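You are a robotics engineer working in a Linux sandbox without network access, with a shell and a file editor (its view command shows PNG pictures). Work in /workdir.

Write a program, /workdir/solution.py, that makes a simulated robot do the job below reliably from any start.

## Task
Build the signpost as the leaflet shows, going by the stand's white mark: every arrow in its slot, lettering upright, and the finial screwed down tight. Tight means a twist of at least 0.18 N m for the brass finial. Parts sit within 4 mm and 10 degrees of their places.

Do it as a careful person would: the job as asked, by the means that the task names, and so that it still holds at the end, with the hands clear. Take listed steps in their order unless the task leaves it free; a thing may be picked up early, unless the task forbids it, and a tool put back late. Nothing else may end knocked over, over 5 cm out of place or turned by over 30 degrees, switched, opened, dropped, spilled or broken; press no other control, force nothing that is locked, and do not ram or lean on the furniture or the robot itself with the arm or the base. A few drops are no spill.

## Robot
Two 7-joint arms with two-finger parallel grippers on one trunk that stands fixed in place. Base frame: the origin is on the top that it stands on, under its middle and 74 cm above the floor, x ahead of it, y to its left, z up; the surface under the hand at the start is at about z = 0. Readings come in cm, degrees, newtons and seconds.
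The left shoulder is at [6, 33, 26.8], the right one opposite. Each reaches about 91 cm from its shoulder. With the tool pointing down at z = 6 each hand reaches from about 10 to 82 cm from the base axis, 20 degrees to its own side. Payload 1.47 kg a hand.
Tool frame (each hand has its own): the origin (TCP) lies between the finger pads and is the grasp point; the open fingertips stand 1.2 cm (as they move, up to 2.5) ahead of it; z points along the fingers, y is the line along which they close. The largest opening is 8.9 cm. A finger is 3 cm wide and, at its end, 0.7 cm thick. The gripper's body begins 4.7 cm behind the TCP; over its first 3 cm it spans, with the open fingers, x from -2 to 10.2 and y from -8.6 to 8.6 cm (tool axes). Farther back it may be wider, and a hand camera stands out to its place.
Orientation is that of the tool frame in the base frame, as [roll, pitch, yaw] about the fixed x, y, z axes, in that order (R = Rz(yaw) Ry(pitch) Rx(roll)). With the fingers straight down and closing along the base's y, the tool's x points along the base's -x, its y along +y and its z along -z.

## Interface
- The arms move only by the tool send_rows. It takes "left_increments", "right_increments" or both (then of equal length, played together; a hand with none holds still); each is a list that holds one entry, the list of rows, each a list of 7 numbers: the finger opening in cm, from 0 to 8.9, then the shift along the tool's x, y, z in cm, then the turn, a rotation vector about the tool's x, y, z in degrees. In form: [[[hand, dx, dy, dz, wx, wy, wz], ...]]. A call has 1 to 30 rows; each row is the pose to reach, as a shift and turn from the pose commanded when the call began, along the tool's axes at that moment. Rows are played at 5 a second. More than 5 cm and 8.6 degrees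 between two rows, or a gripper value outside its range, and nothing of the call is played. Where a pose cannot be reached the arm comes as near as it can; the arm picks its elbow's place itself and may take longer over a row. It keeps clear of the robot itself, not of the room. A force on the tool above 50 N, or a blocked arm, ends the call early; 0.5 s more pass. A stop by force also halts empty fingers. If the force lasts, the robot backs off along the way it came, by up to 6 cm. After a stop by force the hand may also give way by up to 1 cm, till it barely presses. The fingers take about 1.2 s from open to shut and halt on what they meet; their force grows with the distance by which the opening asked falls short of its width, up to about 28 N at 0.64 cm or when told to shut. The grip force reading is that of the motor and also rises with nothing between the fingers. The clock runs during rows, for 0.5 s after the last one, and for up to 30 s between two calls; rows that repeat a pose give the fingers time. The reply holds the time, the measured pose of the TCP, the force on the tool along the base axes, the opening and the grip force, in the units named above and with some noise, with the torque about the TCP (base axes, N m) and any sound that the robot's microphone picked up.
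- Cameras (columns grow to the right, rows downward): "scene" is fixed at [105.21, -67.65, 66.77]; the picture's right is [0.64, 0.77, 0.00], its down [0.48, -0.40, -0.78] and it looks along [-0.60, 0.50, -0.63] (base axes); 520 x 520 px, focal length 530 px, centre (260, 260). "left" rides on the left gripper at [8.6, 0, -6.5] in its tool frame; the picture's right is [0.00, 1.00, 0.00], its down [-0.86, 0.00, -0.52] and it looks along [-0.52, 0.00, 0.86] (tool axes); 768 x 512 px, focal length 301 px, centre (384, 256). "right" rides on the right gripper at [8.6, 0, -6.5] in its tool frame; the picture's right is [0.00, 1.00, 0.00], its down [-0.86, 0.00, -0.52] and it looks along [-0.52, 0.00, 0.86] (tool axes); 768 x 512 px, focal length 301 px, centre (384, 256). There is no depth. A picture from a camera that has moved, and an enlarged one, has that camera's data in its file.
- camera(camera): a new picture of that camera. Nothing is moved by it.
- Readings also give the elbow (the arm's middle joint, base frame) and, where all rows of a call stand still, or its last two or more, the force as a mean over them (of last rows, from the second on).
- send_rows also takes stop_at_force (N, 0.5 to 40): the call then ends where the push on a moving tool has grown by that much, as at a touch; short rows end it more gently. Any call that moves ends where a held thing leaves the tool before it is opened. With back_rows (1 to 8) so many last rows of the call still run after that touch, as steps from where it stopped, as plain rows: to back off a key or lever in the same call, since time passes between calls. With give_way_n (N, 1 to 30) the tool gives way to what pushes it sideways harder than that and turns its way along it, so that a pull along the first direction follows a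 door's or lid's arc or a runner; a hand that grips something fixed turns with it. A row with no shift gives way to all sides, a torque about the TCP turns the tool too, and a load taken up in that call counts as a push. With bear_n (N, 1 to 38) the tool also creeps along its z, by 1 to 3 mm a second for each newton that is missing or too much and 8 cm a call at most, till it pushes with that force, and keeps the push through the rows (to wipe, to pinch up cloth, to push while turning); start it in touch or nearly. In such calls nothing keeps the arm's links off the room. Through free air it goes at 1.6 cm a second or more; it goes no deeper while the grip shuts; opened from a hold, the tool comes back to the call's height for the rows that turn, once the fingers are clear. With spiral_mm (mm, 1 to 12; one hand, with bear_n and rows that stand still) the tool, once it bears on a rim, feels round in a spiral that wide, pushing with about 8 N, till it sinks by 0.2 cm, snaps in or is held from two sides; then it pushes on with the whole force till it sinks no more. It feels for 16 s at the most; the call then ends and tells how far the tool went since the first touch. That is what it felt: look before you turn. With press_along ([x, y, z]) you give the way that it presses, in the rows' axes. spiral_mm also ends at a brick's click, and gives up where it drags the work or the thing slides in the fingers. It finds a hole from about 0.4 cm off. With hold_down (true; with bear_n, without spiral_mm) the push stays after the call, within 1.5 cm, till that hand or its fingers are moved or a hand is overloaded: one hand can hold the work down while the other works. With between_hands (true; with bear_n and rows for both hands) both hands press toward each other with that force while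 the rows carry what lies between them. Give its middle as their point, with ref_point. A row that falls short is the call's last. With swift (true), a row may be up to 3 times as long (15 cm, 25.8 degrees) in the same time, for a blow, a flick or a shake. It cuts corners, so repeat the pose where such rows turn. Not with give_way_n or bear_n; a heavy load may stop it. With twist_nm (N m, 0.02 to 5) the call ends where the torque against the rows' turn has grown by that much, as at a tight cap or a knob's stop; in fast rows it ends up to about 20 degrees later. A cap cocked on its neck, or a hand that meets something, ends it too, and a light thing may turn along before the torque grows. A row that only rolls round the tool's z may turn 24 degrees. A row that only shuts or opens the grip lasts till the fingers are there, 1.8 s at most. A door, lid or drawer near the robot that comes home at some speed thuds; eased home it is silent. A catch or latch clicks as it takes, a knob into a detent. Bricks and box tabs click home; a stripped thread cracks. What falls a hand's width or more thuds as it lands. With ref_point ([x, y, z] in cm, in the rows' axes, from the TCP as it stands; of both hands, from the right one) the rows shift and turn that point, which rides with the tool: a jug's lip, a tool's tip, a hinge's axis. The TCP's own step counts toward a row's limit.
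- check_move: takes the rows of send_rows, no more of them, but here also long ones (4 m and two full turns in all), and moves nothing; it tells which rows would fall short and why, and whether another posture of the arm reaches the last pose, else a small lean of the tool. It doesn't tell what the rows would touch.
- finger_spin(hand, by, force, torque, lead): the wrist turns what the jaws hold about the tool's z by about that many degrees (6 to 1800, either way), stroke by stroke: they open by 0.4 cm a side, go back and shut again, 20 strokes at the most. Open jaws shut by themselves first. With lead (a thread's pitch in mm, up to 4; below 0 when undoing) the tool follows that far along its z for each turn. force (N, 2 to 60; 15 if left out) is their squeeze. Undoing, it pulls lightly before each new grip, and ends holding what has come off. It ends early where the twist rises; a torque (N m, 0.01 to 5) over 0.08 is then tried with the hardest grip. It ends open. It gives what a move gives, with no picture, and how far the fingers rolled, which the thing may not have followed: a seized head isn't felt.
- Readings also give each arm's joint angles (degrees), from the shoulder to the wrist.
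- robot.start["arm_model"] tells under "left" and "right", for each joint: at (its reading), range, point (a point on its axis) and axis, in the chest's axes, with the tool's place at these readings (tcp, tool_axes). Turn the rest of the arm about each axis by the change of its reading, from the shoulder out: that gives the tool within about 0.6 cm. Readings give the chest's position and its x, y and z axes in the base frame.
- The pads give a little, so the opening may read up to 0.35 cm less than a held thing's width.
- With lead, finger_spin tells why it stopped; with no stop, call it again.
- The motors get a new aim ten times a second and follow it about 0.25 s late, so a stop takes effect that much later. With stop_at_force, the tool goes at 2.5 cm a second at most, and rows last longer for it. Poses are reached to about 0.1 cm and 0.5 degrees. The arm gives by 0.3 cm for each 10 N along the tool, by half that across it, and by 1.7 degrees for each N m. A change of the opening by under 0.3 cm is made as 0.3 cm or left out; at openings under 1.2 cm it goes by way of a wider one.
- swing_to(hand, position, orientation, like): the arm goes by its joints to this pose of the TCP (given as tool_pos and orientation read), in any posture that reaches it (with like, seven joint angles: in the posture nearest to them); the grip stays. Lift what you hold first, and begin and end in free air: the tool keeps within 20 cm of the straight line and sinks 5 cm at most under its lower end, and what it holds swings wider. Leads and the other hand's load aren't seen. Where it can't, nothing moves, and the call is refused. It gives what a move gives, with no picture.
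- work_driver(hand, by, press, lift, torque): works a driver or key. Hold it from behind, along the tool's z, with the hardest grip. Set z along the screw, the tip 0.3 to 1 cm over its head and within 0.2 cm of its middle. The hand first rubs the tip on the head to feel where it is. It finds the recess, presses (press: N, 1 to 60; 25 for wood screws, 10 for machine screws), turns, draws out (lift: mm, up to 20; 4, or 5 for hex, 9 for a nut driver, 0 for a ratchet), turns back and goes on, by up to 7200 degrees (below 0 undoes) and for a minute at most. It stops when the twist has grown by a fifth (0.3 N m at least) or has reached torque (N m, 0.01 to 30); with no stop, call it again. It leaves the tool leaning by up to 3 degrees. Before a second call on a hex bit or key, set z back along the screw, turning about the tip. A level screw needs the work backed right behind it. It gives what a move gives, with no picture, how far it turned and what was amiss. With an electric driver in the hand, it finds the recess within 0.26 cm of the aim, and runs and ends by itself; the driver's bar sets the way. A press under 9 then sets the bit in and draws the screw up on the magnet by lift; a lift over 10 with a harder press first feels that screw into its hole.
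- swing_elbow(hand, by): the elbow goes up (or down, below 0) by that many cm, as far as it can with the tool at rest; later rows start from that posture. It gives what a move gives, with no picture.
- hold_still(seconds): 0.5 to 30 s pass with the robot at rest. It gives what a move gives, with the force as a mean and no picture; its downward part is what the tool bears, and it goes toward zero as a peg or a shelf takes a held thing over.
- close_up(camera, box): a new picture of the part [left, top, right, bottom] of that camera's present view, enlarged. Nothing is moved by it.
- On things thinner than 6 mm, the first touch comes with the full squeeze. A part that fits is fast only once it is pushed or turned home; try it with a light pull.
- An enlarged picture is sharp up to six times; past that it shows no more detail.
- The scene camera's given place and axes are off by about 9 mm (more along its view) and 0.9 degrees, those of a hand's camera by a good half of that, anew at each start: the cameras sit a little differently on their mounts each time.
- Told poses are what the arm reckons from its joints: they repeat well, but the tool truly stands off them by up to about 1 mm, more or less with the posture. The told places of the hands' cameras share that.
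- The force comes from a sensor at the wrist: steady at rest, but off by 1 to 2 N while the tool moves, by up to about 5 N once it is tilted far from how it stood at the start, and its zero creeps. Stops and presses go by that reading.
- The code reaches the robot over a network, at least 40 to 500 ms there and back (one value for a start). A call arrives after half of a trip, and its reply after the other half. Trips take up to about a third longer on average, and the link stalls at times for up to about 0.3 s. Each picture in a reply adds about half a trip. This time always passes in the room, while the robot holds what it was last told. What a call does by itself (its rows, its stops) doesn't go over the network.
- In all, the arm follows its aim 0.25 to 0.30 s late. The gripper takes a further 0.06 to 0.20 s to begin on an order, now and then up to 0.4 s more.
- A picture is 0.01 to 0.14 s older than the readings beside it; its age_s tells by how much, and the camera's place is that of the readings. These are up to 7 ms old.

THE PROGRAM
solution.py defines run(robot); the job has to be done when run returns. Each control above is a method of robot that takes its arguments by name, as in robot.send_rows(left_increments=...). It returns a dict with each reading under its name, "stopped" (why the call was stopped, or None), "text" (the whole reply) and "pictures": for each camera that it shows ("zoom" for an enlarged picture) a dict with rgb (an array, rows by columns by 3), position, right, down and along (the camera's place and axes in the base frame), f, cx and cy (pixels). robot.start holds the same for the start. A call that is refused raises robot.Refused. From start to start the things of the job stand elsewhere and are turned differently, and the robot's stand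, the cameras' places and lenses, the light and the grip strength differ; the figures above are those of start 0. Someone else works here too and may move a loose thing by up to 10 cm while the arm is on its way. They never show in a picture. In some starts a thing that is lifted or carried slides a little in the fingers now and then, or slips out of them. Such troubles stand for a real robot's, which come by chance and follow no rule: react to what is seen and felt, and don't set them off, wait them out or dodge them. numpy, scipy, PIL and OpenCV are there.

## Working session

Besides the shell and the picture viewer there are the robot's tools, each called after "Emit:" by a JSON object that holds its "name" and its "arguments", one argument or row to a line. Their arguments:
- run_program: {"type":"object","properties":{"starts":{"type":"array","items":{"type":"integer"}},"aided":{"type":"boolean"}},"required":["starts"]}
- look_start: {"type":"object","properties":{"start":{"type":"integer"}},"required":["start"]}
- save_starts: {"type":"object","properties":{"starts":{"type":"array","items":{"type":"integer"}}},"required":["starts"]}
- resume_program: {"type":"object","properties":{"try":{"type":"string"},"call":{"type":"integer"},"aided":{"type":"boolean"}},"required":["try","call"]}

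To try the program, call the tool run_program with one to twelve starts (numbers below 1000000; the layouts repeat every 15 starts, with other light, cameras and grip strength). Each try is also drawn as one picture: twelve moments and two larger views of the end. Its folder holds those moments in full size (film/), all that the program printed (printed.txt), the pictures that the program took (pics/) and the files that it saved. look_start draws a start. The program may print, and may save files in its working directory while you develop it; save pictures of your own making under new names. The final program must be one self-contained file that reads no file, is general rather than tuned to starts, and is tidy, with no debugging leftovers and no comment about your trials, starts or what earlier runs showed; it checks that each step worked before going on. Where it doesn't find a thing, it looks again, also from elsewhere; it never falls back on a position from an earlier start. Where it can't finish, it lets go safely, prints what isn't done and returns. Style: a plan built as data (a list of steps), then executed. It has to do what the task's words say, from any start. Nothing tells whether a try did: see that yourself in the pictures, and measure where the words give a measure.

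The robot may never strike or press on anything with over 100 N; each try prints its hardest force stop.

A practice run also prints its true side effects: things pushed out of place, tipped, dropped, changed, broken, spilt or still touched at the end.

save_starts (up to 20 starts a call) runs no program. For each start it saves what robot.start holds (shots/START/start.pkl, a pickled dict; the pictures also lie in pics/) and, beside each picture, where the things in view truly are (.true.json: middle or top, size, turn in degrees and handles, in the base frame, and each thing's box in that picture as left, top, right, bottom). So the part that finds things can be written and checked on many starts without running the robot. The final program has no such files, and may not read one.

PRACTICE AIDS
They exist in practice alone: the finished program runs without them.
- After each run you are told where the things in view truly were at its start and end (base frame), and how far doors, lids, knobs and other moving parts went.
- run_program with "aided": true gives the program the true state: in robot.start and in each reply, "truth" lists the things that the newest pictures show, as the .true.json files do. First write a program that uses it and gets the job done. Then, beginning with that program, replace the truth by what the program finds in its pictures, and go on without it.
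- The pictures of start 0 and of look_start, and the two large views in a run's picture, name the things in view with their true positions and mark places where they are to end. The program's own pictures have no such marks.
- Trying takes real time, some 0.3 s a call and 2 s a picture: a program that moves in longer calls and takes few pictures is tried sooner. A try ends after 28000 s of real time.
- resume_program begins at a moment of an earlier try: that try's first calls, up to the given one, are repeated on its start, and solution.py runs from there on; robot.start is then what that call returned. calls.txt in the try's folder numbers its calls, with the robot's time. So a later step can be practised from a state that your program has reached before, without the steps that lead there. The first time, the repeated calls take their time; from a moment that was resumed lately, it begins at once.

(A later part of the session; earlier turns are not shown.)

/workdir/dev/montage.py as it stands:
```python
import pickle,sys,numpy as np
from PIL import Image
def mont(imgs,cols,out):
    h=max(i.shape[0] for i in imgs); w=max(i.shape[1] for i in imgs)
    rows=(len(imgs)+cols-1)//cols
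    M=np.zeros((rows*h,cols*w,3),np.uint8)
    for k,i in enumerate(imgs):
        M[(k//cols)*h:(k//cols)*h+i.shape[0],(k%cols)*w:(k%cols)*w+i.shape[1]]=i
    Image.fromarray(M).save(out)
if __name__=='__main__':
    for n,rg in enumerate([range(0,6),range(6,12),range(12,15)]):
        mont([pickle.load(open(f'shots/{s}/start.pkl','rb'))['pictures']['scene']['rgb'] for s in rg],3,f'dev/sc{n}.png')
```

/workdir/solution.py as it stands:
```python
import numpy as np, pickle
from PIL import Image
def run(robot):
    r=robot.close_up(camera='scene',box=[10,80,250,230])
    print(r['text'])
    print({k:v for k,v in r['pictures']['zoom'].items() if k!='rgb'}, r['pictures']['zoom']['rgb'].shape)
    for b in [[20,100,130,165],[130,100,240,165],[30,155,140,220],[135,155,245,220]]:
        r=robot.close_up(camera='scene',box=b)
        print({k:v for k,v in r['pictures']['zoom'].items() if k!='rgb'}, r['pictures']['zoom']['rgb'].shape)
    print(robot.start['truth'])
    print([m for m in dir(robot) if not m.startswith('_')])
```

Emit:
{"name": "run_program", "arguments": {
  "starts": [9],
  "aided": true
}}

```text
start 9: the program ran to its end; ended at 2 s after 5 calls; force stops 0; side effects: none; picture: runs/002_start9/film.png
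truly, at the start (base frame, cm): signpost stand middle [44.2, -10.0, 11.6], turned -139.0 degrees; post collar middle [63.5, -25.1, 3.7], turned -96.0 degrees; slotted block middle [55.9, -27.6, 3.4], turned 139.0 degrees; slotted block middle [37.0, 7.4, 3.4], turned 37.0 degrees; slotted block middle [51.2, -34.3, 3.4], turned 130.0 degrees; slotted block middle [29.3, 2.9, 3.4], turned 117.0 degrees; arrow sign middle [19.9, 15.8, 3.0], turned 120.0 degrees; arrow sign middle [68.1, -32.3, 3.0], turned 135.0 degrees; arrow sign middle [16.4, 4.6, 3.0], turned 135.0 degrees; arrow sign middle [60.7, -39.6, 3.0], turned 135.0 degrees; arrow sign middle [24.8, 19.2, 3.0], turned -55.0 degrees; arrow sign middle [75.4, -35.7, 2.5], turned -35.0 degrees; arrow sign middle [57.1, -43.3, 3.0], turned 135.0 degrees; arrow sign middle [20.1, 8.3, 3.0], turned 135.0 degrees; arrow sign middle [64.4, -35.9, 3.0], turned 135.0 degrees; post roof middle [22.5, -8.2, 2.4], turned -12.0 degrees
truly, at the end (base frame, cm): signpost stand middle [44.2, -10.0, 11.6], turned -139.0 degrees; post collar middle [63.5, -25.1, 3.7], turned -96.0 degrees; slotted block middle [55.9, -27.6, 3.4], turned 139.0 degrees; slotted block middle [37.0, 7.4, 3.4], turned 37.0 degrees; slotted block middle [51.2, -34.3, 3.4], turned 130.0 degrees; slotted block middle [29.3, 2.9, 3.4], turned 117.0 degrees; arrow sign middle [19.9, 15.8, 3.0], turned 120.0 degrees; arrow sign middle [68.1, -32.3, 3.0], turned 135.0 degrees; arrow sign middle [16.4, 4.6, 3.0], turned 135.0 degrees; arrow sign middle [60.7, -39.6, 3.0], turned 135.0 degrees; arrow sign middle [24.8, 19.2, 3.0], turned -55.0 degrees; arrow sign middle [75.4, -35.7, 2.5], turned -35.0 degrees; arrow sign middle [57.1, -43.3,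 3.0], turned 135.0 degrees; arrow sign middle [20.1, 8.3, 3.0], turned 135.0 degrees; arrow sign middle [64.4, -35.9, 3.0], turned 135.0 degrees; post roof middle [22.5, -8.2, 2.4], turned -12.0 degrees
,  0.533 , -0.3734]), 'along': array([-0.3056, -0.2146, -0.9277]), 'f': 3253.3, 'cx': 1087.3, 'cy': 602.7, 'age_s': 0.082} (520, 520, 3)
{'position': array([ 88.93,  14.76, 142.25]), 'right': array([-0.5746,  0.8184,  0.    ]), 'down': array([ 0.7592,  0.533 , -0.3734]), 'along': array([-0.3056, -0.2146, -0.9277]), 'f': 3253.3, 'cx': 590.9, 'cy': 602.7, 'age_s': 0.061} (520, 520, 3)
[{'name': 'signpost stand', 'centre': [44.2, -10.0, 11.6], 'size': [15.0, 15.0, 23.1], 'yaw': -139.0, 'tilt': 0, 'foot_top_z': [0.0, 23.1]}, {'name': 'post collar', 'centre': [63.5, -25.1, 3.7], 'size': [3.0, 3.0, 4.0], 'yaw': -96.0, 'tilt': 0, 'foot_top_z': [1.7, 5.7]}, {'name': 'slotted block', 'centre': [55.9, -27.6, 3.4], 'size': [5.0, 5.0, 3.4], 'yaw': 139.0, 'tilt': 0, 'foot_top_z': [1.7, 5.1]}, {'name': 'slotted block', 'centre': [37.0, 7.4, 3.4], 'size': [5.0, 5.0, 3.4], 'yaw': 37.0, 'tilt': 0, 'foot_top_z': [1.7, 5.1]}, {'name': 'slotted block', 'centre': [51.2, -34.3, 3.4], 'size': [5.0, 5.0, 3.4], 'yaw': 130.0, 'tilt': 0, 'foot_top_z': [1.7, 5.1]}, {'name': 'slotted block', 'centre': [29.3, 2.9, 3.4], 'size': [5.0, 5.0, 3.4], 'yaw': 117.0, 'tilt': 0, 'foot_top_z': [1.7, 5.1]}, {'name': 'arrow sign', 'centre': [19.9, 15.8, 3.0], 'size': [9.5, 1.2, 2.6], 'yaw': 120.0, 'tilt': 0, 'foot_top_z': [1.7, 4.3]}, {'name': 'arrow sign', 'centre': [68.1, -32.3, 3.0], 'size': [9.5, 1.2, 2.6], 'yaw': 135.0, 'tilt': 0, 'foot_top_z': [1.7, 4.3]}, {'name': 'arrow sign', 'centre': [16.4, 4.6, 3.0], 'size': [9.5, 1.2, 2.6], 'yaw': 135.0, 'tilt': 0, 'foot_top_z': [1.7, 4.3]}, {'name': 'arrow sign', 'centre':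 [60.7, -39.6, 3.0], 'size': [9.5, 1.2, 2.6], 'yaw': 135.0, 'tilt': 0, 'foot_top_z': [1.7, 4.3]}, {'name': 'arrow sign', 'centre': [24.8, 19.2, 3.0], 'size': [9.5, 1.2, 2.6], 'yaw': -55.0, 'tilt': 0, 'foot_top_z': [1.7, 4.3]}, {'name': 'arrow sign', 'centre': [75.4, -35.7, 2.5], 'size': [9.5, 1.2, 2.6], 'yaw': -35.0, 'tilt': 22, 'foot_top_z': [-0.5, 5.5]}, {'name': 'arrow sign', 'centre': [57.1, -43.3, 3.0], 'size': [9.5, 1.2, 2.6], 'yaw': 135.0, 'tilt': 0, 'foot_top_z': [1.7, 4.3]}, {'name': 'arrow sign', 'centre': [20.1, 8.3, 3.0], 'size': [9.5, 1.2, 2.6], 'yaw': 135.0, 'tilt': 0, 'foot_top_z': [1.7, 4.3]}, {'name': 'arrow sign', 'centre': [64.4, -35.9, 3.0], 'size': [9.5, 1.2, 2.6], 'yaw': 135.0, 'tilt': 0, 'foot_top_z': [1.7, 4.3]}, {'name': 'post roof', 'centre': [22.5, -8.2, 2.4], 'size': [5.8, 5.8, 1.4], 'yaw': -12.0, 'tilt': 0, 'foot_top_z': [1.7, 3.1]}]
['Refused', 'start']
```

```bash
cd /workdir; ls runs runs/002_start9 runs/002_start9/pics; cat runs/002_start9/printed.txt | cut -c1-300 | head -30; cat runs/002_start9/calls.txt
```

```text
runs:
002_start9

runs/002_start9:
calls.txt
film
film.png
pics
printed.txt
solution.py

runs/002_start9/pics:
000_left.json
000_left.png
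000_right.json
000_right.png
000_scene.json
000_scene.png
001_zoom.json
001_zoom.png
002_zoom.json
002_zoom.png
003_zoom.json
003_zoom.png
004_zoom.json
004_zoom.png
005_zoom.json
005_zoom.png
2.17 times; it has an f, cx and cy of its own
{'position': array([ 88.93,  14.76, 142.25]), 'right': array([-0.5746,  0.8184,  0.    ]), 'down': array([ 0.7592,  0.533 , -0.3734]), 'along': array([-0.3056, -0.2146, -0.9277]), 'f': 1491.1, 'cx': 541.7, 'cy': 487.5, 'age_s': 0.089} (520, 520, 3)
{'position': array([ 88.93,  14.76, 142.25]), 'right': array([-0.5746,  0.8184,  0.    ]), 'down': array([ 0.7592,  0.533 , -0.3734]), 'along': array([-0.3056, -0.2146, -0.9277]), 'f': 3253.3, 'cx': 1134.5, 'cy': 862.7, 'age_s': 0.068} (520, 520, 3)
{'position': array([ 88.93,  14.76, 142.25]), 'right': array([-0.5746,  0.8184,  0.    ]), 'down': array([ 0.7592,  0.533 , -0.3734]), 'along': array([-0.3056, -0.2146, -0.9277]), 'f': 3253.3, 'cx': 614.5, 'cy': 862.7, 'age_s': 0.047} (520, 520, 3)
{'position': array([ 88.93,  14.76, 142.25]), 'right': array([-0.5746,  0.8184,  0.    ]), 'down': array([ 0.7592,  0.533 , -0.3734]), 'along': array([-0.3056, -0.2146, -0.9277]), 'f': 3253.3, 'cx': 1087.3, 'cy': 602.7, 'age_s': 0.082} (520, 520, 3)
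{'position': array([ 88.93,  14.76, 142.25]), 'right': array([-0.5746,  0.8184,  0.    ]), 'down': array([ 0.7592,  0.533 , -0.3734]), 'along': array([-0.3056, -0.2146, -0.9277]), 'f': 3253.3, 'cx': 590.9, 'cy': 602.7, 'age_s': 0.061} (520, 520, 3)
[{'name': 'signpost stand', 'centre': [44.2, -10.0, 11.6], 'size': [15.0, 15.0, 23.1], 'yaw': -139.0, 'tilt': 0, 'foot_top_z': [0.0, 23.1]}, {'name': 'post collar', 'centre': [63.5, -25.1, 3.7], 'size': [3.0, 3.0, 4.0], 'yaw': -96.0, 'tilt': 0, 'foot_top_z': [1.7, 5.7]}, {'name': 'slotted block', 'c
['Refused', 'start']
1 0.2 s close_up
2 0.5 s close_up
3 0.9 s close_up
4 1.3 s close_up
5 1.7 s close_up
```

```bash
cd /workdir; python3 -c "
import sys; sys.path.insert(0,'dev')
from montage import *
mont([np.array(Image.open(f'runs/002_start9/pics/00{i}_zoom.png').convert('RGB')) for i in (2,3,4,5)],2,'dev/a.png')"
```

```text
(no output)
```

View /workdir/dev/a.png

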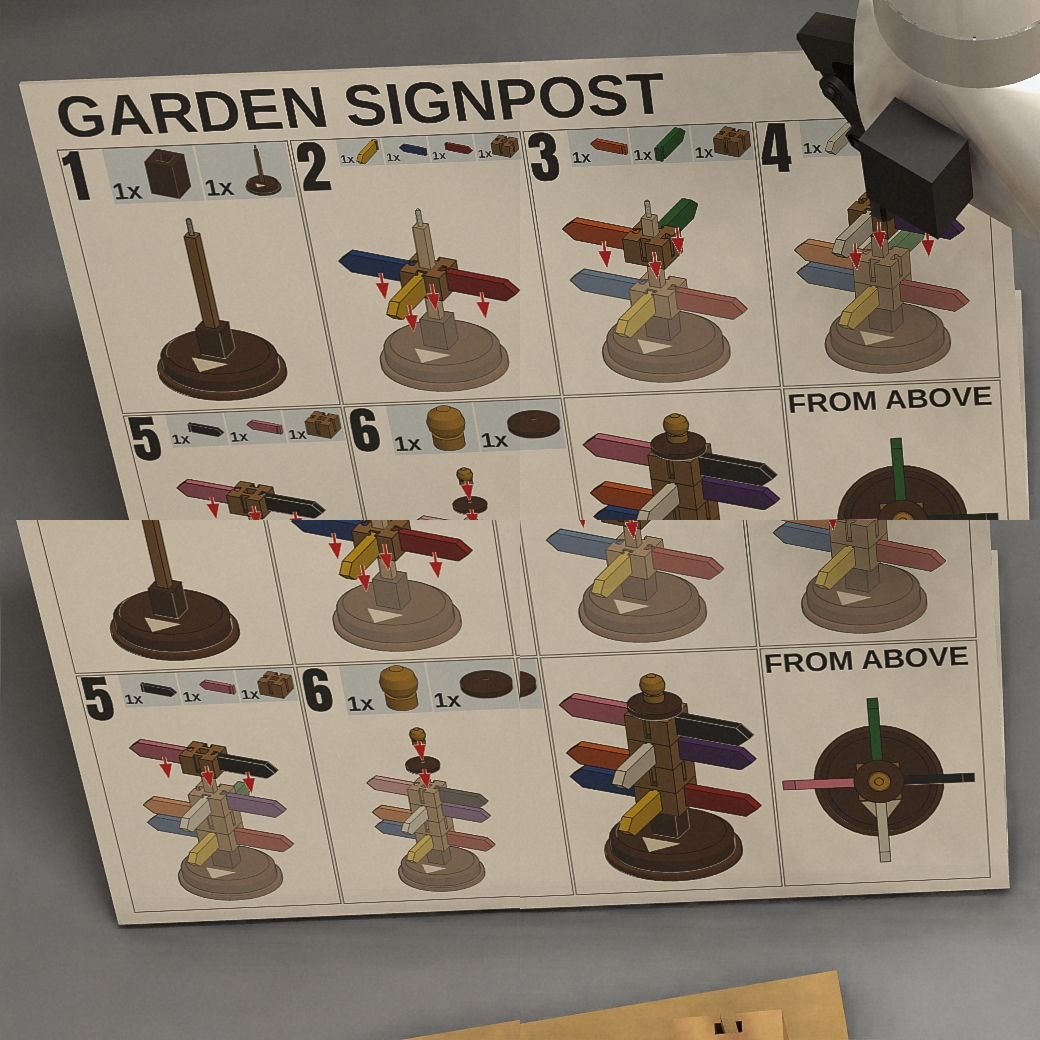

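View /workdir/runs/002_start9/film.png

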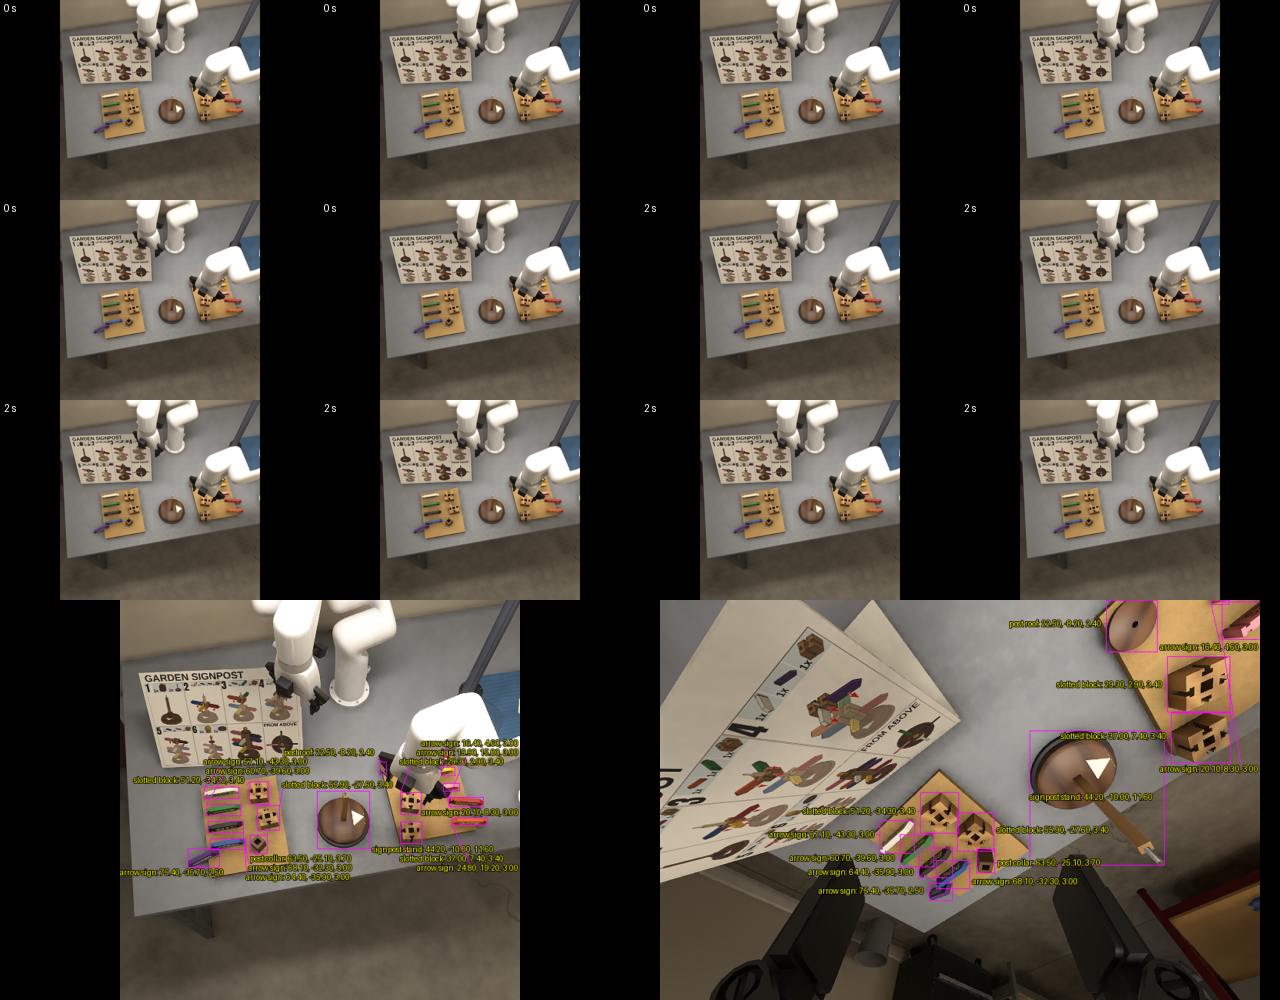

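```bash
cd /workdir; cat > dev/lib0.py <<'E'
import numpy as np, pickle, time
from scipy.spatial.transform import Rotation as Rot
def rpy(o): return Rot.from_euler('xyz',o,degrees=True).as_matrix()
def torpy(R): return [float(v) for v in Rot.from_matrix(R).as_euler('xyz',degrees=True)]
def toolR(yaw,tilt=0):
    """yaw: direction of the tool's x (camera side); tilt>0 leans the body toward the camera side."""
    R=Rot.from_euler('z',yaw,degrees=True).as_matrix()@Rot.from_euler('y',tilt,degrees=True).as_matrix()@np.diag([1,-1,-1.])
    return R
class B:
    def __init__(s,robot):
        s.r=robot; s.last=robot.start; s.op={h:8.9 for h in('left','right')}; s.log=[]
    def pose(s,h): return np.array(s.last[h+'_tool_pos']),rpy(s.last[h+'_orientation'])
    def upd(s,r):
        s.last={**s.last,**r}; return r
    def move(s,h,p,R,op=None,step=4,**kw):
        if op is not None: s.op[h]=op
        for _ in range(5):
            p0,R0=s.pose(h)
            d=R0.T@(np.array(p,float)-p0); w=Rot.from_matrix(R0.T@R).as_rotvec(degrees=True)
            n=int(max(1,np.ceil(np.linalg.norm(d)/step),np.ceil(np.linalg.norm(w)/8)))
            rows=[[s.op[h],*map(float,d*k/n),*map(float,w*k/n)] for k in range(1,min(n,30)+1)]
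            t=time.time()
            r=s.upd(s.r.send_rows(**{h+'_increments':[rows]},**kw))
            if n<=30: return r
    def swing(s,h,p,R,**kw):
        return s.upd(s.r.swing_to(hand=h,position=[float(v) for v in p],orientation=torpy(R),**kw))
    def look_pose(s,target,yaw,dist,elev):
        """camera looks at target from azimuth yaw, elevation elev"""
        R=toolR(yaw,(90-elev)-31.0)
        al=R@np.array([-.516,0,.857]); c=np.array(target)-dist*al
        return c-R@np.array([8.6,0,-6.5]),R
    def zoom(s,h,c=(384,256),w=256):
        return s.r.close_up(camera=h,box=[c[0]-w/2,c[1]-w/3,c[0]+w/2,c[1]+w/3])
E
cat dev/lib0.py > solution.py; cat >> solution.py <<'E'
def run(robot):
    b=B(robot)
    r=b.move('left',[35,30,32],toolR(180))
    print(r['text']); print(r.keys(), list(r['pictures'].keys()))
    for tgt,yaw,dist,el in [([49.8,-34,5.1],180,22,90),([49.8,-34,4],135,20,55),([56,-28,5.1],180,22,90),([62,-21,5.7],180,22,90),
        ([64.4,-35.9,4.3],180,24,90),([60.7,-39.6,4.3],135,22,90),([72,-29,3],45,24,50)]:
        p,R=b.look_pose(tgt,yaw,dist,el)
        r=b.move('right',p,R); print(p,r['right_tool_pos'],r['stopped'],r['right_joint angles'])
        b.zoom('right',w=192)
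    print(r['text'])
    print(robot.check_move(right_increments=[[[8.9,0,0,-5,0,0,0],[8.9,0,0,-100,0,0,0]]]))
    print(robot.camera(camera='left'))
E
```

```text
(no output)
```

Emit:
{"name": "run_program", "arguments": {
  "starts": [8]
}}

```text
start 8: the program ran to its end; ended at 16 s after 17 calls; force stops 0; side effects: none; picture: runs/003_start8/film.png
truly, at the start (base frame, cm): signpost stand middle [43.2, -12.5, 11.6], turned 177.0 degrees; post collar middle [62.2, -21.2, 3.7], turned 135.0 degrees; slotted block middle [55.9, -27.6, 3.4], turned 139.0 degrees; slotted block middle [36.0, 9.6, 3.4], turned -83.0 degrees; slotted block middle [49.5, -33.9, 3.4], turned 132.0 degrees; slotted block middle [26.0, 0.6, 3.4], turned -15.0 degrees; arrow sign middle [23.8, 12.0, 3.0], turned 135.0 degrees; arrow sign middle [68.1, -32.3, 3.0], turned 135.0 degrees; arrow sign middle [16.4, 4.6, 3.0], turned 135.0 degrees; arrow sign middle [60.7, -39.6, 3.0], turned 135.0 degrees; arrow sign middle [27.5, 15.7, 3.0], turned 135.0 degrees; arrow sign middle [71.8, -28.6, 3.0], turned 135.0 degrees; arrow sign middle [58.3, -44.8, 3.0], turned 111.0 degrees; arrow sign middle [20.1, 8.3, 3.0], turned 135.0 degrees; arrow sign middle [64.4, -35.9, 3.0], turned 135.0 degrees; brass finial middle [15.9, -1.2, 3.0], turned -148.0 degrees
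truly, at the end (base frame, cm): signpost stand middle [43.2, -12.5, 11.6], turned 177.0 degrees; post collar middle [62.2, -21.2, 3.7], turned 135.0 degrees; slotted block middle [55.9, -27.6, 3.4], turned 139.0 degrees; slotted block middle [36.0, 9.6, 3.4], turned -83.0 degrees; slotted block middle [49.5, -33.9, 3.4], turned 132.0 degrees; slotted block middle [26.0, 0.6, 3.4], turned -15.0 degrees; arrow sign middle [23.8, 12.0, 3.0], turned 135.0 degrees; arrow sign middle [68.1, -32.3, 3.0], turned 135.0 degrees; arrow sign middle [16.4, 4.6, 3.0], turned 135.0 degrees; arrow sign middle [60.7, -39.6, 3.0], turned 135.0 degrees; arrow sign middle [27.5, 15.7, 3.0], turned 135.0 degrees; arrow sign middle [71.8, -28.6, 3.0], turned 135.0 degrees; arrow sign middle [58.3, -44.8, 3.0], turned 111.0 degrees; arrow sign middle [20.1, 8.3, 3.0], turned 135.0 degrees; arrow sign middle [64.4, -35.9, 3.0], turned 135.0 degrees; post roof middle [19.1, -11.1, 2.0], turned -151.0 degrees
left_opening: 8.88
left_grasp_force: 0.0
left_joint angles: [16.4, -37.1, -7.4, 134.0, -4.5, 82.9, -168.9]
left_elbow: [-6.79, 37.49, 53.28]
right_tool_pos: [62.67, -31.63, 16.93]
right_orientation: [179.9, -30.2, 163.1]
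right_ft_force: [-0.2, 0.1, 0.1]
right_wrist_torque: [-0.02, -0.03, 0.01]
right_opening: 8.88
right_grasp_force: 0.1
right_joint angles: [-160.9, -79.3, 78.8, 38.7, 89.5, 135.4, 175.2]
right_elbow: [34.7, -28.48, 33.28]
right hand out of reach, approached as far as the arm can: row 1 (row 1: joint 7 at its end (1 is at the shoulder); short by 0.9 cm and 7.0 degrees)
right joints allow a turn about the tool's z of: [0.0, -350.0]
chest position: [-0.0, 0.01, 26.79]
chest axes: [[1.0, 0.0, 0.0], [0.0, 1.0, 0.0], [0.0, 0.0, 1.0]]
{'stopped': None, 'text': 'right hand would fall short: row 1, 2 (row 1: joint 7 at its end (1 is at the shoulder); short by 4.7 cm and 0.0 degrees; no clear posture reaches the last pose from here)', 'right hand would fall short': 'row 1, 2 (row 1: joint 7 at its end (1 is at the shoulder); short by 4.7 cm and 0.0 degrees; no clear posture reaches the last pose from here)', 'pictures': {}}
{'stopped': None, 'text': 'taken', 'taken': '', 'pictures': {'left': {'position': array([26.43, 29.9 , 38.47]), 'right': array([-0.0015,  1.    ,  0.0011]), 'down': array([8.564e-01, 7.000e-04, 5.163e-01]), 'along': array([ 0.5163,  0.0016, -0.8564]), 'f': 300.6, 'cx': 384.0, 'cy': 256.0, 'age_s': 0.115, 'rgb': array([[[250, 198, 123],
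        [239, 188, 115],
        [234, 183, 111],
        ...,
        [109,  99,  84],
        [106,  96,  82],
        [106,  97,  82]],

       [[243, 191, 117],
        [235, 184, 111],
        [232, 182, 109],
        ...,
        [107,  98,  83],
        [108,  98,  84],
        [108,  99,  84]],

       [[244, 192, 118],
        [236, 185, 111],
        [232, 183, 110],
        ...,
        [108,  99,  83],
        [108,  99,  84],
        [109,  99,  84]],

       ...,

       [[112,  99,  79],
        [111,  98,  79],
        [110,  96,  77],
        ...,
        [ 35,  12,   8],
        [ 35,  11,   8],
        [ 36,  10,   8]],

       [[112,  99,  80],
        [111,  98,  78],
        [110,  97,  77],
        ...,
        [ 37,  13,  10],
        [ 37,  12,   9],
        [ 37,  12,   8]],

       [[112,  98,  80],
        [111,  98,  79],
        [110,  98,  78],
        ...,
        [ 37,  13,  11],
        [ 37,  12,  10],
        [ 36,  12,   9]]], shape=(512, 768, 3), dtype=uint8)}}}
```

```bash
cd /workdir; head -40 runs/003_start8/printed.txt | cut -c1-500; ls runs/003_start8/pics/*.png | xargs -n1 basename | tr '\n' ' '; cat runs/003_start8/calls.txt
```

```text
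clock: 3.3
left_tool_pos: [35.14, 29.97, 32.09]
left_orientation: [180.0, 0.0, -179.9]
left_ft_force: [0.1, -0.2, 0.4]
left_wrist_torque: [0.04, 0.03, 0.01]
left_opening: 8.88
left_grasp_force: 0.0
left_joint angles: [16.4, -37.1, -7.4, 133.9, -4.5, 82.9, -168.9]
left_elbow: [-6.79, 37.49, 53.28]
right_tool_pos: [47.08, -41.28, 27.68]
right_orientation: [180.0, -0.1, -179.9]
right_ft_force: [-0.1, -0.3, -0.1]
right_wrist_torque: [0.05, -0.01, -0.01]
right_opening: 8.88
right_grasp_force: 0.0
right_joint angles: [-62.2, -16.6, 45.4, 120.5, 12.4, 71.8, 158.0]
right_elbow: [7.1, -26.99, 55.9]
left joints allow a turn about the tool's z of: [90.0, -360.0]
chest position: [-0.0, 0.01, 26.79]
chest axes: [[1.0, 0.0, 0.0], [0.0, 1.0, 0.0], [0.0, 0.0, 1.0]]
dict_keys(['stopped', 'text', 'clock', 'left_tool_pos', 'left_orientation', 'left_ft_force', 'left_wrist_torque', 'left_opening', 'left_grasp_force', 'left_joint angles', 'left_elbow', 'right_tool_pos', 'right_orientation', 'right_ft_force', 'right_wrist_torque', 'right_opening', 'right_grasp_force', 'right_joint angles', 'right_elbow', "left joints allow a turn about the tool's z of", 'chest position', 'chest axes', 'pictures']) []
[ 53.80385597 -34.          17.10682962] [53.82, -34.03, 17.06] None [-134.1, -65.9, 95.2, 79.2, 47.7, 115.6, 143.8]
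[ 48.06191806 -32.26191806  14.49410036] [47.99, -32.24, 14.51] None [-97.4, -87.5, 72.0, 130.5, 76.4, 97.7, 175.5]
[ 60.00385597 -28.          17.10682962] [60.05, -28.0, 17.24] None [-147.3, -72.1, 95.4, 49.7, 61.9, 126.9, 158.2]
[ 66.00385597 -21.          17.70682962] [62.3, -25.17, 17.33] None [-162.0, -73.5, 103.0, 22.9, 68.7, 130.7, 173.9]
[ 68.40203457 -35.9         18.30753366] [62.46, -25.61, 17.37] None [-163.0, -73.5, 103.8, 21.8, 68.4, 130.6, 174.0]
[ 63.5311537  -42.4311537   16.30682962] [62.67, -31.64, 16.92] None [-162.1, -79.1, 79.2, 36.6, 89.9, 135.7, 175.3]
[ 76.19889392 -24.80110608  16.30285156] [62.67, -31.63, 16.93] None [-160.9, -79.3, 78.8, 38.7, 89.5, 135.4, 175.2]
clock: 15.8
left_tool_pos: [35.13, 29.97, 32.06]
left_orientation: [180.0, 0.0, -179.9]
left_ft_force: [0.1, -0.1, 0.1]
left_wrist_torque: [0.01, 0.01, 0.0]
left_opening: 8.88
left_grasp_force: 0.0
left_joint angles: [16.4, -37.1, -7.4, 134.0, -4.5, 82.9, -168.9]
left_elbow: [-6.79, 37.49, 53.28]
right_tool_pos: [62.67, -31.63, 16.93]
right_orientation: [179.9, -30.2, 163.1]
right_ft_force: [-0.2, 0.1, 0.1]
000_left.png 000_right.png 000_scene.png 004_zoom.png 006_zoom.png 008_zoom.png 011_zoom.png 013_zoom.png 015_zoom.png 017_zoom.png 019_left.png 1 3.3 s send_rows
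2 5.8 s send_rows
3 5.9 s close_up
4 8.2 s send_rows
5 8.3 s close_up
6 10.7 s send_rows
7 10.8 s close_up
8 12.0 s send_rows
9 12.1 s close_up
10 13.2 s send_rows
11 13.3 s close_up
12 14.8 s send_rows
13 14.9 s close_up
14 15.8 s send_rows
15 15.9 s close_up
16 16.1 s check_move
17 16.2 s camera
```

```bash
cd /workdir; cat > dev/m.py <<'E'
#!/usr/bin/env python3
"""m.py cols scale files... -> dev/a.png"""
import sys,numpy as np,cv2
sys.path.insert(0,'/workdir/dev')
from montage import *
cols=int(sys.argv[1]); sc=float(sys.argv[2]); ims=[]
for f in sys.argv[3:]:
    a=np.array(Image.open(f).convert('RGB'))
    if sc!=1: a=cv2.resize(a,None,fx=sc,fy=sc,interpolation=cv2.INTER_AREA if sc<1 else cv2.INTER_CUBIC)
    cv2.putText(a,f.split('/')[-1][:-4],(4,14),0,.5,(0,255,255),1)
    ims.append(a)
mont(ims,cols,'/workdir/dev/a.png')
E
chmod +x dev/m.py; dev/m.py 2 1 runs/003_start8/pics/00{4,6,8}_zoom.png runs/003_start8/pics/011_zoom.png; cat runs/003_start8/pics/004_zoom.json
```

```text
{"position": [49.78, -34.0, 27.04], "right": [-0.002, 1.0, 0.002], "down": [1.0, 0.002, 0.0011], "along": [0.0011, 0.002, -1.0], "f": 1202.4, "cx": 384.0, "cy": 256.0, "age_s": 0.09}
```

View /workdir/dev/a.png

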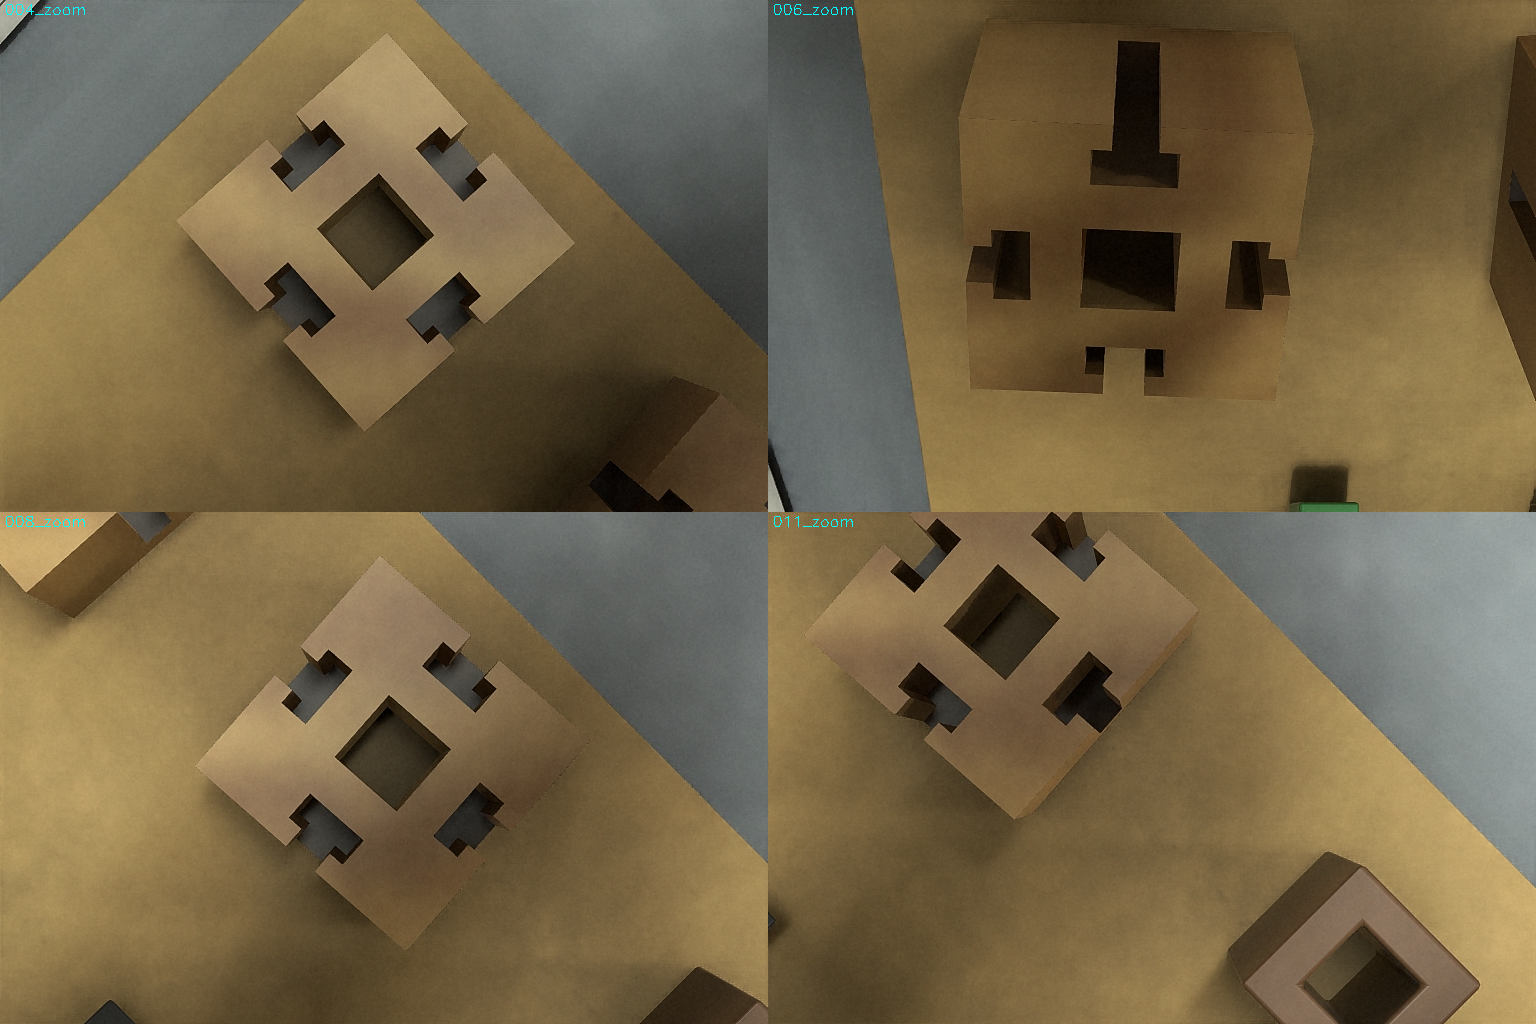

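```bash
cd /workdir; cat >> dev/lib0.py <<'E'
class Chain:
    def __init__(s,start,h):
        m=start['arm_model'][h]; C=np.array(start['chest axes']).T; o=np.array(start['chest position'])
        s.q0=np.array(m['at']); s.lim=np.array(m['range']); s.pt=np.array(m['point'])@C.T+o
        s.ax=np.array(m['axis'])@C.T; s.ax/=np.linalg.norm(s.ax,axis=1)[:,None]
        s.p0=C@m['tcp']+o; s.R0=C@np.array(m['tool_axes']).T
    def fk(s,q):
        R=np.eye(3); t=np.zeros(3); P=[];A=[]
        Rs=Rot.from_rotvec(s.ax*np.radians(q-s.q0)[:,None]).as_matrix()
        for i in range(7):
            P.append(R@s.pt[i]+t); A.append(R@s.ax[i])
            t=t+R@(s.pt[i]-Rs[i]@s.pt[i]); R=R@Rs[i]
        return R@s.p0+t,R@s.R0,np.array(P),np.array(A)
    def ik(s,p,R,q,ref=None):
        q=np.array(q,float); ref=q.copy() if ref is None else ref
        for it in range(60):
            pp,RR,P,A=s.fk(q)
            e=np.r_[p-pp,20*Rot.from_matrix(R@RR.T).as_rotvec()]
            J=np.r_[np.cross(A,pp-P).T,20*A.T]
            Ji=J.T@np.linalg.inv(J@J.T+.5*np.eye(6))
            z=np.zeros(7); z[2]=-.3*np.radians(q[2]) if it<45 else 0
            dq=np.degrees(Ji@e+z-Ji@J@z); dq*=min(1,20/max(1e-6,abs(dq).max()))
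            q=np.clip(q+dq,s.lim[:,0]+3,s.lim[:,1]-3)
        return q,np.linalg.norm(e)
def go(b,h,p,R):
    ch=Chain(b.r.start,h); best=None
    for j7 in(-120,0,120):
        sg=1 if h=='right' else -1
        q,e=ch.ik(np.array(p,float),R,[sg*np.degrees(np.arctan2(p[1]+33*sg,p[0]-6)),0,0,90,0,80,j7])
        c=e*100+abs(q[6])/100
        if best is None or c<best[0]: best=(c,q,e)
    try:
        r=b.swing(h,p,R,like=[float(v) for v in best[1]])
        print(h,np.round(p,1),'ik',best[1].round(),round(best[2],2),'got',r[h+'_joint angles'],r[h+'_tool_pos'],r['stopped'],r['clock'])
    except b.r.Refused as e: print('refused',np.round(p,1),best,e)
E
cat dev/lib0.py > solution.py; cat >> solution.py <<'E'
def run(robot):
    b=B(robot)
    b.move('left',[35,35,36],toolR(180))
    b.move('right',[50,-35,38],toolR(180))
    go(b,'right',[55,-30,38],toolR(0,-31))
    robot.camera(camera='right')
    def look(tgt,yaw,dist,el,w=192):
        p,R=b.look_pose(tgt,yaw,dist,el)
        go(b,'right',p,R)
        b.zoom('right',w=w)
    look([68.1,-32.3,4.3],45,24,90,200)
    b.zoom('right',c=(384-50,256),w=128);b.zoom('right',c=(384+50,256),w=128)
    look([71.8,-28.6,3],45,24,40,200)
    look([71.8,-28.6,3],20,24,50,200)
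    look([62.2,-21.2,5.7],45,22,90,128)
    b.move('right',[55,-25,38],toolR(0,-31))
    look([43.2,-12.5,21],0,24,90,200)
    b.zoom('right',w=64)
    look([43.2,-12.5,21],0,20,40,128)
    robot.camera(camera='right')
    look([43.2,-12.5,10],0,40,45,400)
    look([19,-8,2],-45,40,80,400)
    look([15.9,-1.2,3],-45,24,70,128)
    look([19.1,-11.1,2],-45,24,70,128)
    robot.camera(camera='scene')
E
```

```text
(no output)
```

Emit:
{"name": "run_program", "arguments": {
  "starts": [8],
  "aided": true
}}

```text
start 8: the program ran to its end; ended at 26 s after 30 calls; force stops 0; side effects: none; picture: runs/004_start8/film.png
truly, at the start (base frame, cm): signpost stand middle [43.2, -12.5, 11.6], turned 177.0 degrees; post collar middle [62.2, -21.2, 3.7], turned 135.0 degrees; slotted block middle [55.9, -27.6, 3.4], turned 139.0 degrees; slotted block middle [36.0, 9.6, 3.4], turned -83.0 degrees; slotted block middle [49.5, -33.9, 3.4], turned 132.0 degrees; slotted block middle [26.0, 0.6, 3.4], turned -15.0 degrees; arrow sign middle [23.8, 12.0, 3.0], turned 135.0 degrees; arrow sign middle [68.1, -32.3, 3.0], turned 135.0 degrees; arrow sign middle [16.4, 4.6, 3.0], turned 135.0 degrees; arrow sign middle [60.7, -39.6, 3.0], turned 135.0 degrees; arrow sign middle [27.5, 15.7, 3.0], turned 135.0 degrees; arrow sign middle [71.8, -28.6, 3.0], turned 135.0 degrees; arrow sign middle [58.3, -44.8, 3.0], turned 111.0 degrees; arrow sign middle [20.1, 8.3, 3.0], turned 135.0 degrees; arrow sign middle [64.4, -35.9, 3.0], turned 135.0 degrees; brass finial middle [15.9, -1.2, 3.0], turned -148.0 degrees
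truly, at the end (base frame, cm): signpost stand middle [43.2, -12.5, 11.6], turned 177.0 degrees; post collar middle [62.2, -21.2, 3.7], turned 135.0 degrees; slotted block middle [55.9, -27.6, 3.4], turned 139.0 degrees; slotted block middle [36.0, 9.6, 3.4], turned -83.0 degrees; slotted block middle [49.5, -33.9, 3.4], turned 132.0 degrees; slotted block middle [26.0, 0.6, 3.4], turned -15.0 degrees; arrow sign middle [23.8, 12.0, 3.0], turned 135.0 degrees; arrow sign middle [68.1, -32.3, 3.0], turned 135.0 degrees; arrow sign middle [16.4, 4.6, 3.0], turned 135.0 degrees; arrow sign middle [60.7, -39.6, 3.0], turned 135.0 degrees; arrow sign middle [27.5, 15.7, 3.0], turned 135.0 degrees; arrow sign middle [71.8, -28.6, 3.0], turned 135.0 degrees; arrow sign middle [58.3, -44.8, 3.0], turned 111.0 degrees; arrow sign middle [20.1, 8.3, 3.0], turned 135.0 degrees; arrow sign middle [64.4, -35.9, 3.0], turned 135.0 degrees; post roof middle [19.1, -11.1, 2.0], turned -151.0 degrees
right [ 55 -30  38] ik [  4. -20.   0. 124.  -3.  45.   6.] 0.0 got [3.8, -20.2, 0.4, 124.3, -2.7, 45.0, 5.6] [55.02, -29.96, 38.03] None 8.4
right [ 65.3 -35.1  18.3] ik [ -8.  15.  -0. 112.  40.  40. -82.] 0.0 got [-6.7, 15.5, -1.8, 111.9, 40.9, 40.4, -82.4] [65.27, -35.21, 18.31] None 11.1
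refused [ 77.6 -22.8  15.1] (np.float64(542.2899165154704), array([ 16.20668526,  58.72961625, -11.68212253,  42.23193417,
        -0.63295438,  86.3149624 , -36.55213989]), np.float64(5.419243951165703)) it found no way there; nothing moved
refused [ 77.4 -26.6  16.3] (np.float64(360.2587769870722), array([  6.34340487,  67.71125781,  -2.22340397,  22.1664127 ,
        -0.12175444,  95.05356793, -14.69503347]), np.float64(3.6011182665240717)) it found no way there; nothing moved
right [ 59.4 -24.   17.7] ik [  6.   5.  -0. 128.  43.  29. -74.] 0.0 got [1.9, 5.0, 4.0, 128.2, 42.5, 28.2, -73.8] [59.35, -24.07, 17.69] None 13.3
right [ 39.2 -12.5  35. ] ik [ 39. -36.   2. 139. -23.  55.  50.] 0.0 got [37.4, -36.5, 3.2, 138.9, -21.7, 55.1, 49.5] [39.17, -12.46, 35.0] None 17.0
right [ 48.3 -12.5  30.5] ik [22. 14. -0. 86.  7. 98. 22.] 0.0 got [24.7, 13.7, -3.0, 85.6, 7.5, 98.3, 21.5] [48.34, -12.49, 30.49] None 19.1
refused [ 61.6 -12.5  34. ] (np.float64(136.6649706032542), array([ 17.70025747,  56.96223961,   3.33190991,  10.        ,
         2.32935747, 125.6815922 ,  21.16431834]), np.float64(1.3645332741984335)) it found no way there; nothing moved
right [19.9 -8.9 32.2] ik [ 75. -32.   0. 131. -18.  92. 122.] 0.0 got [71.1, -32.5, 3.7, 131.4, -16.4, 91.3, 119.8] [19.93, -8.91, 32.23] None 22.6
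right [16.6 -1.9 17.5] ik [ 77. -19.   0. 145. -11.  61. 128.] 0.0 got [73.0, -19.0, 3.9, 144.6, -9.5, 60.9, 126.9] [16.61, -1.89, 17.48] None 24.1
right [ 19.8 -11.8  16.5] ik [ 65. -38.   0. 160. -12.  62. 116.] 0.0 got [65.6, -38.4, -0.4, 160.5, -11.9, 62.1, 116.3] [19.86, -11.83, 16.53] None 25.6
```

```bash
cd /workdir; ls runs/004_start8/pics/*.png | xargs -n1 basename | tr '\n' ' '; P=runs/004_start8/pics; F=($(ls $P/*.png | tail -n +4)); dev/m.py 2 1 ${F[0]} ${F[1]} ${F[2]} ${F[3]}; cp dev/a.png dev/b.png;  dev/m.py 2 1 ${F[6]} ${F[7]} ${F[8]} ${F[9]} ${F[10]} ${F[12]}; cp dev/a.png dev/c.png; dev/m.py 2 1 ${F[13]} ${F[14]}
```

```text
000_left.png 000_right.png 000_scene.png 005_right.png 007_zoom.png 008_zoom.png 009_zoom.png 011_zoom.png 013_zoom.png 015_zoom.png 019_zoom.png 020_zoom.png 022_zoom.png 023_right.png 025_zoom.png 028_zoom.png 030_zoom.png 032_zoom.png 033_scene.png 
```

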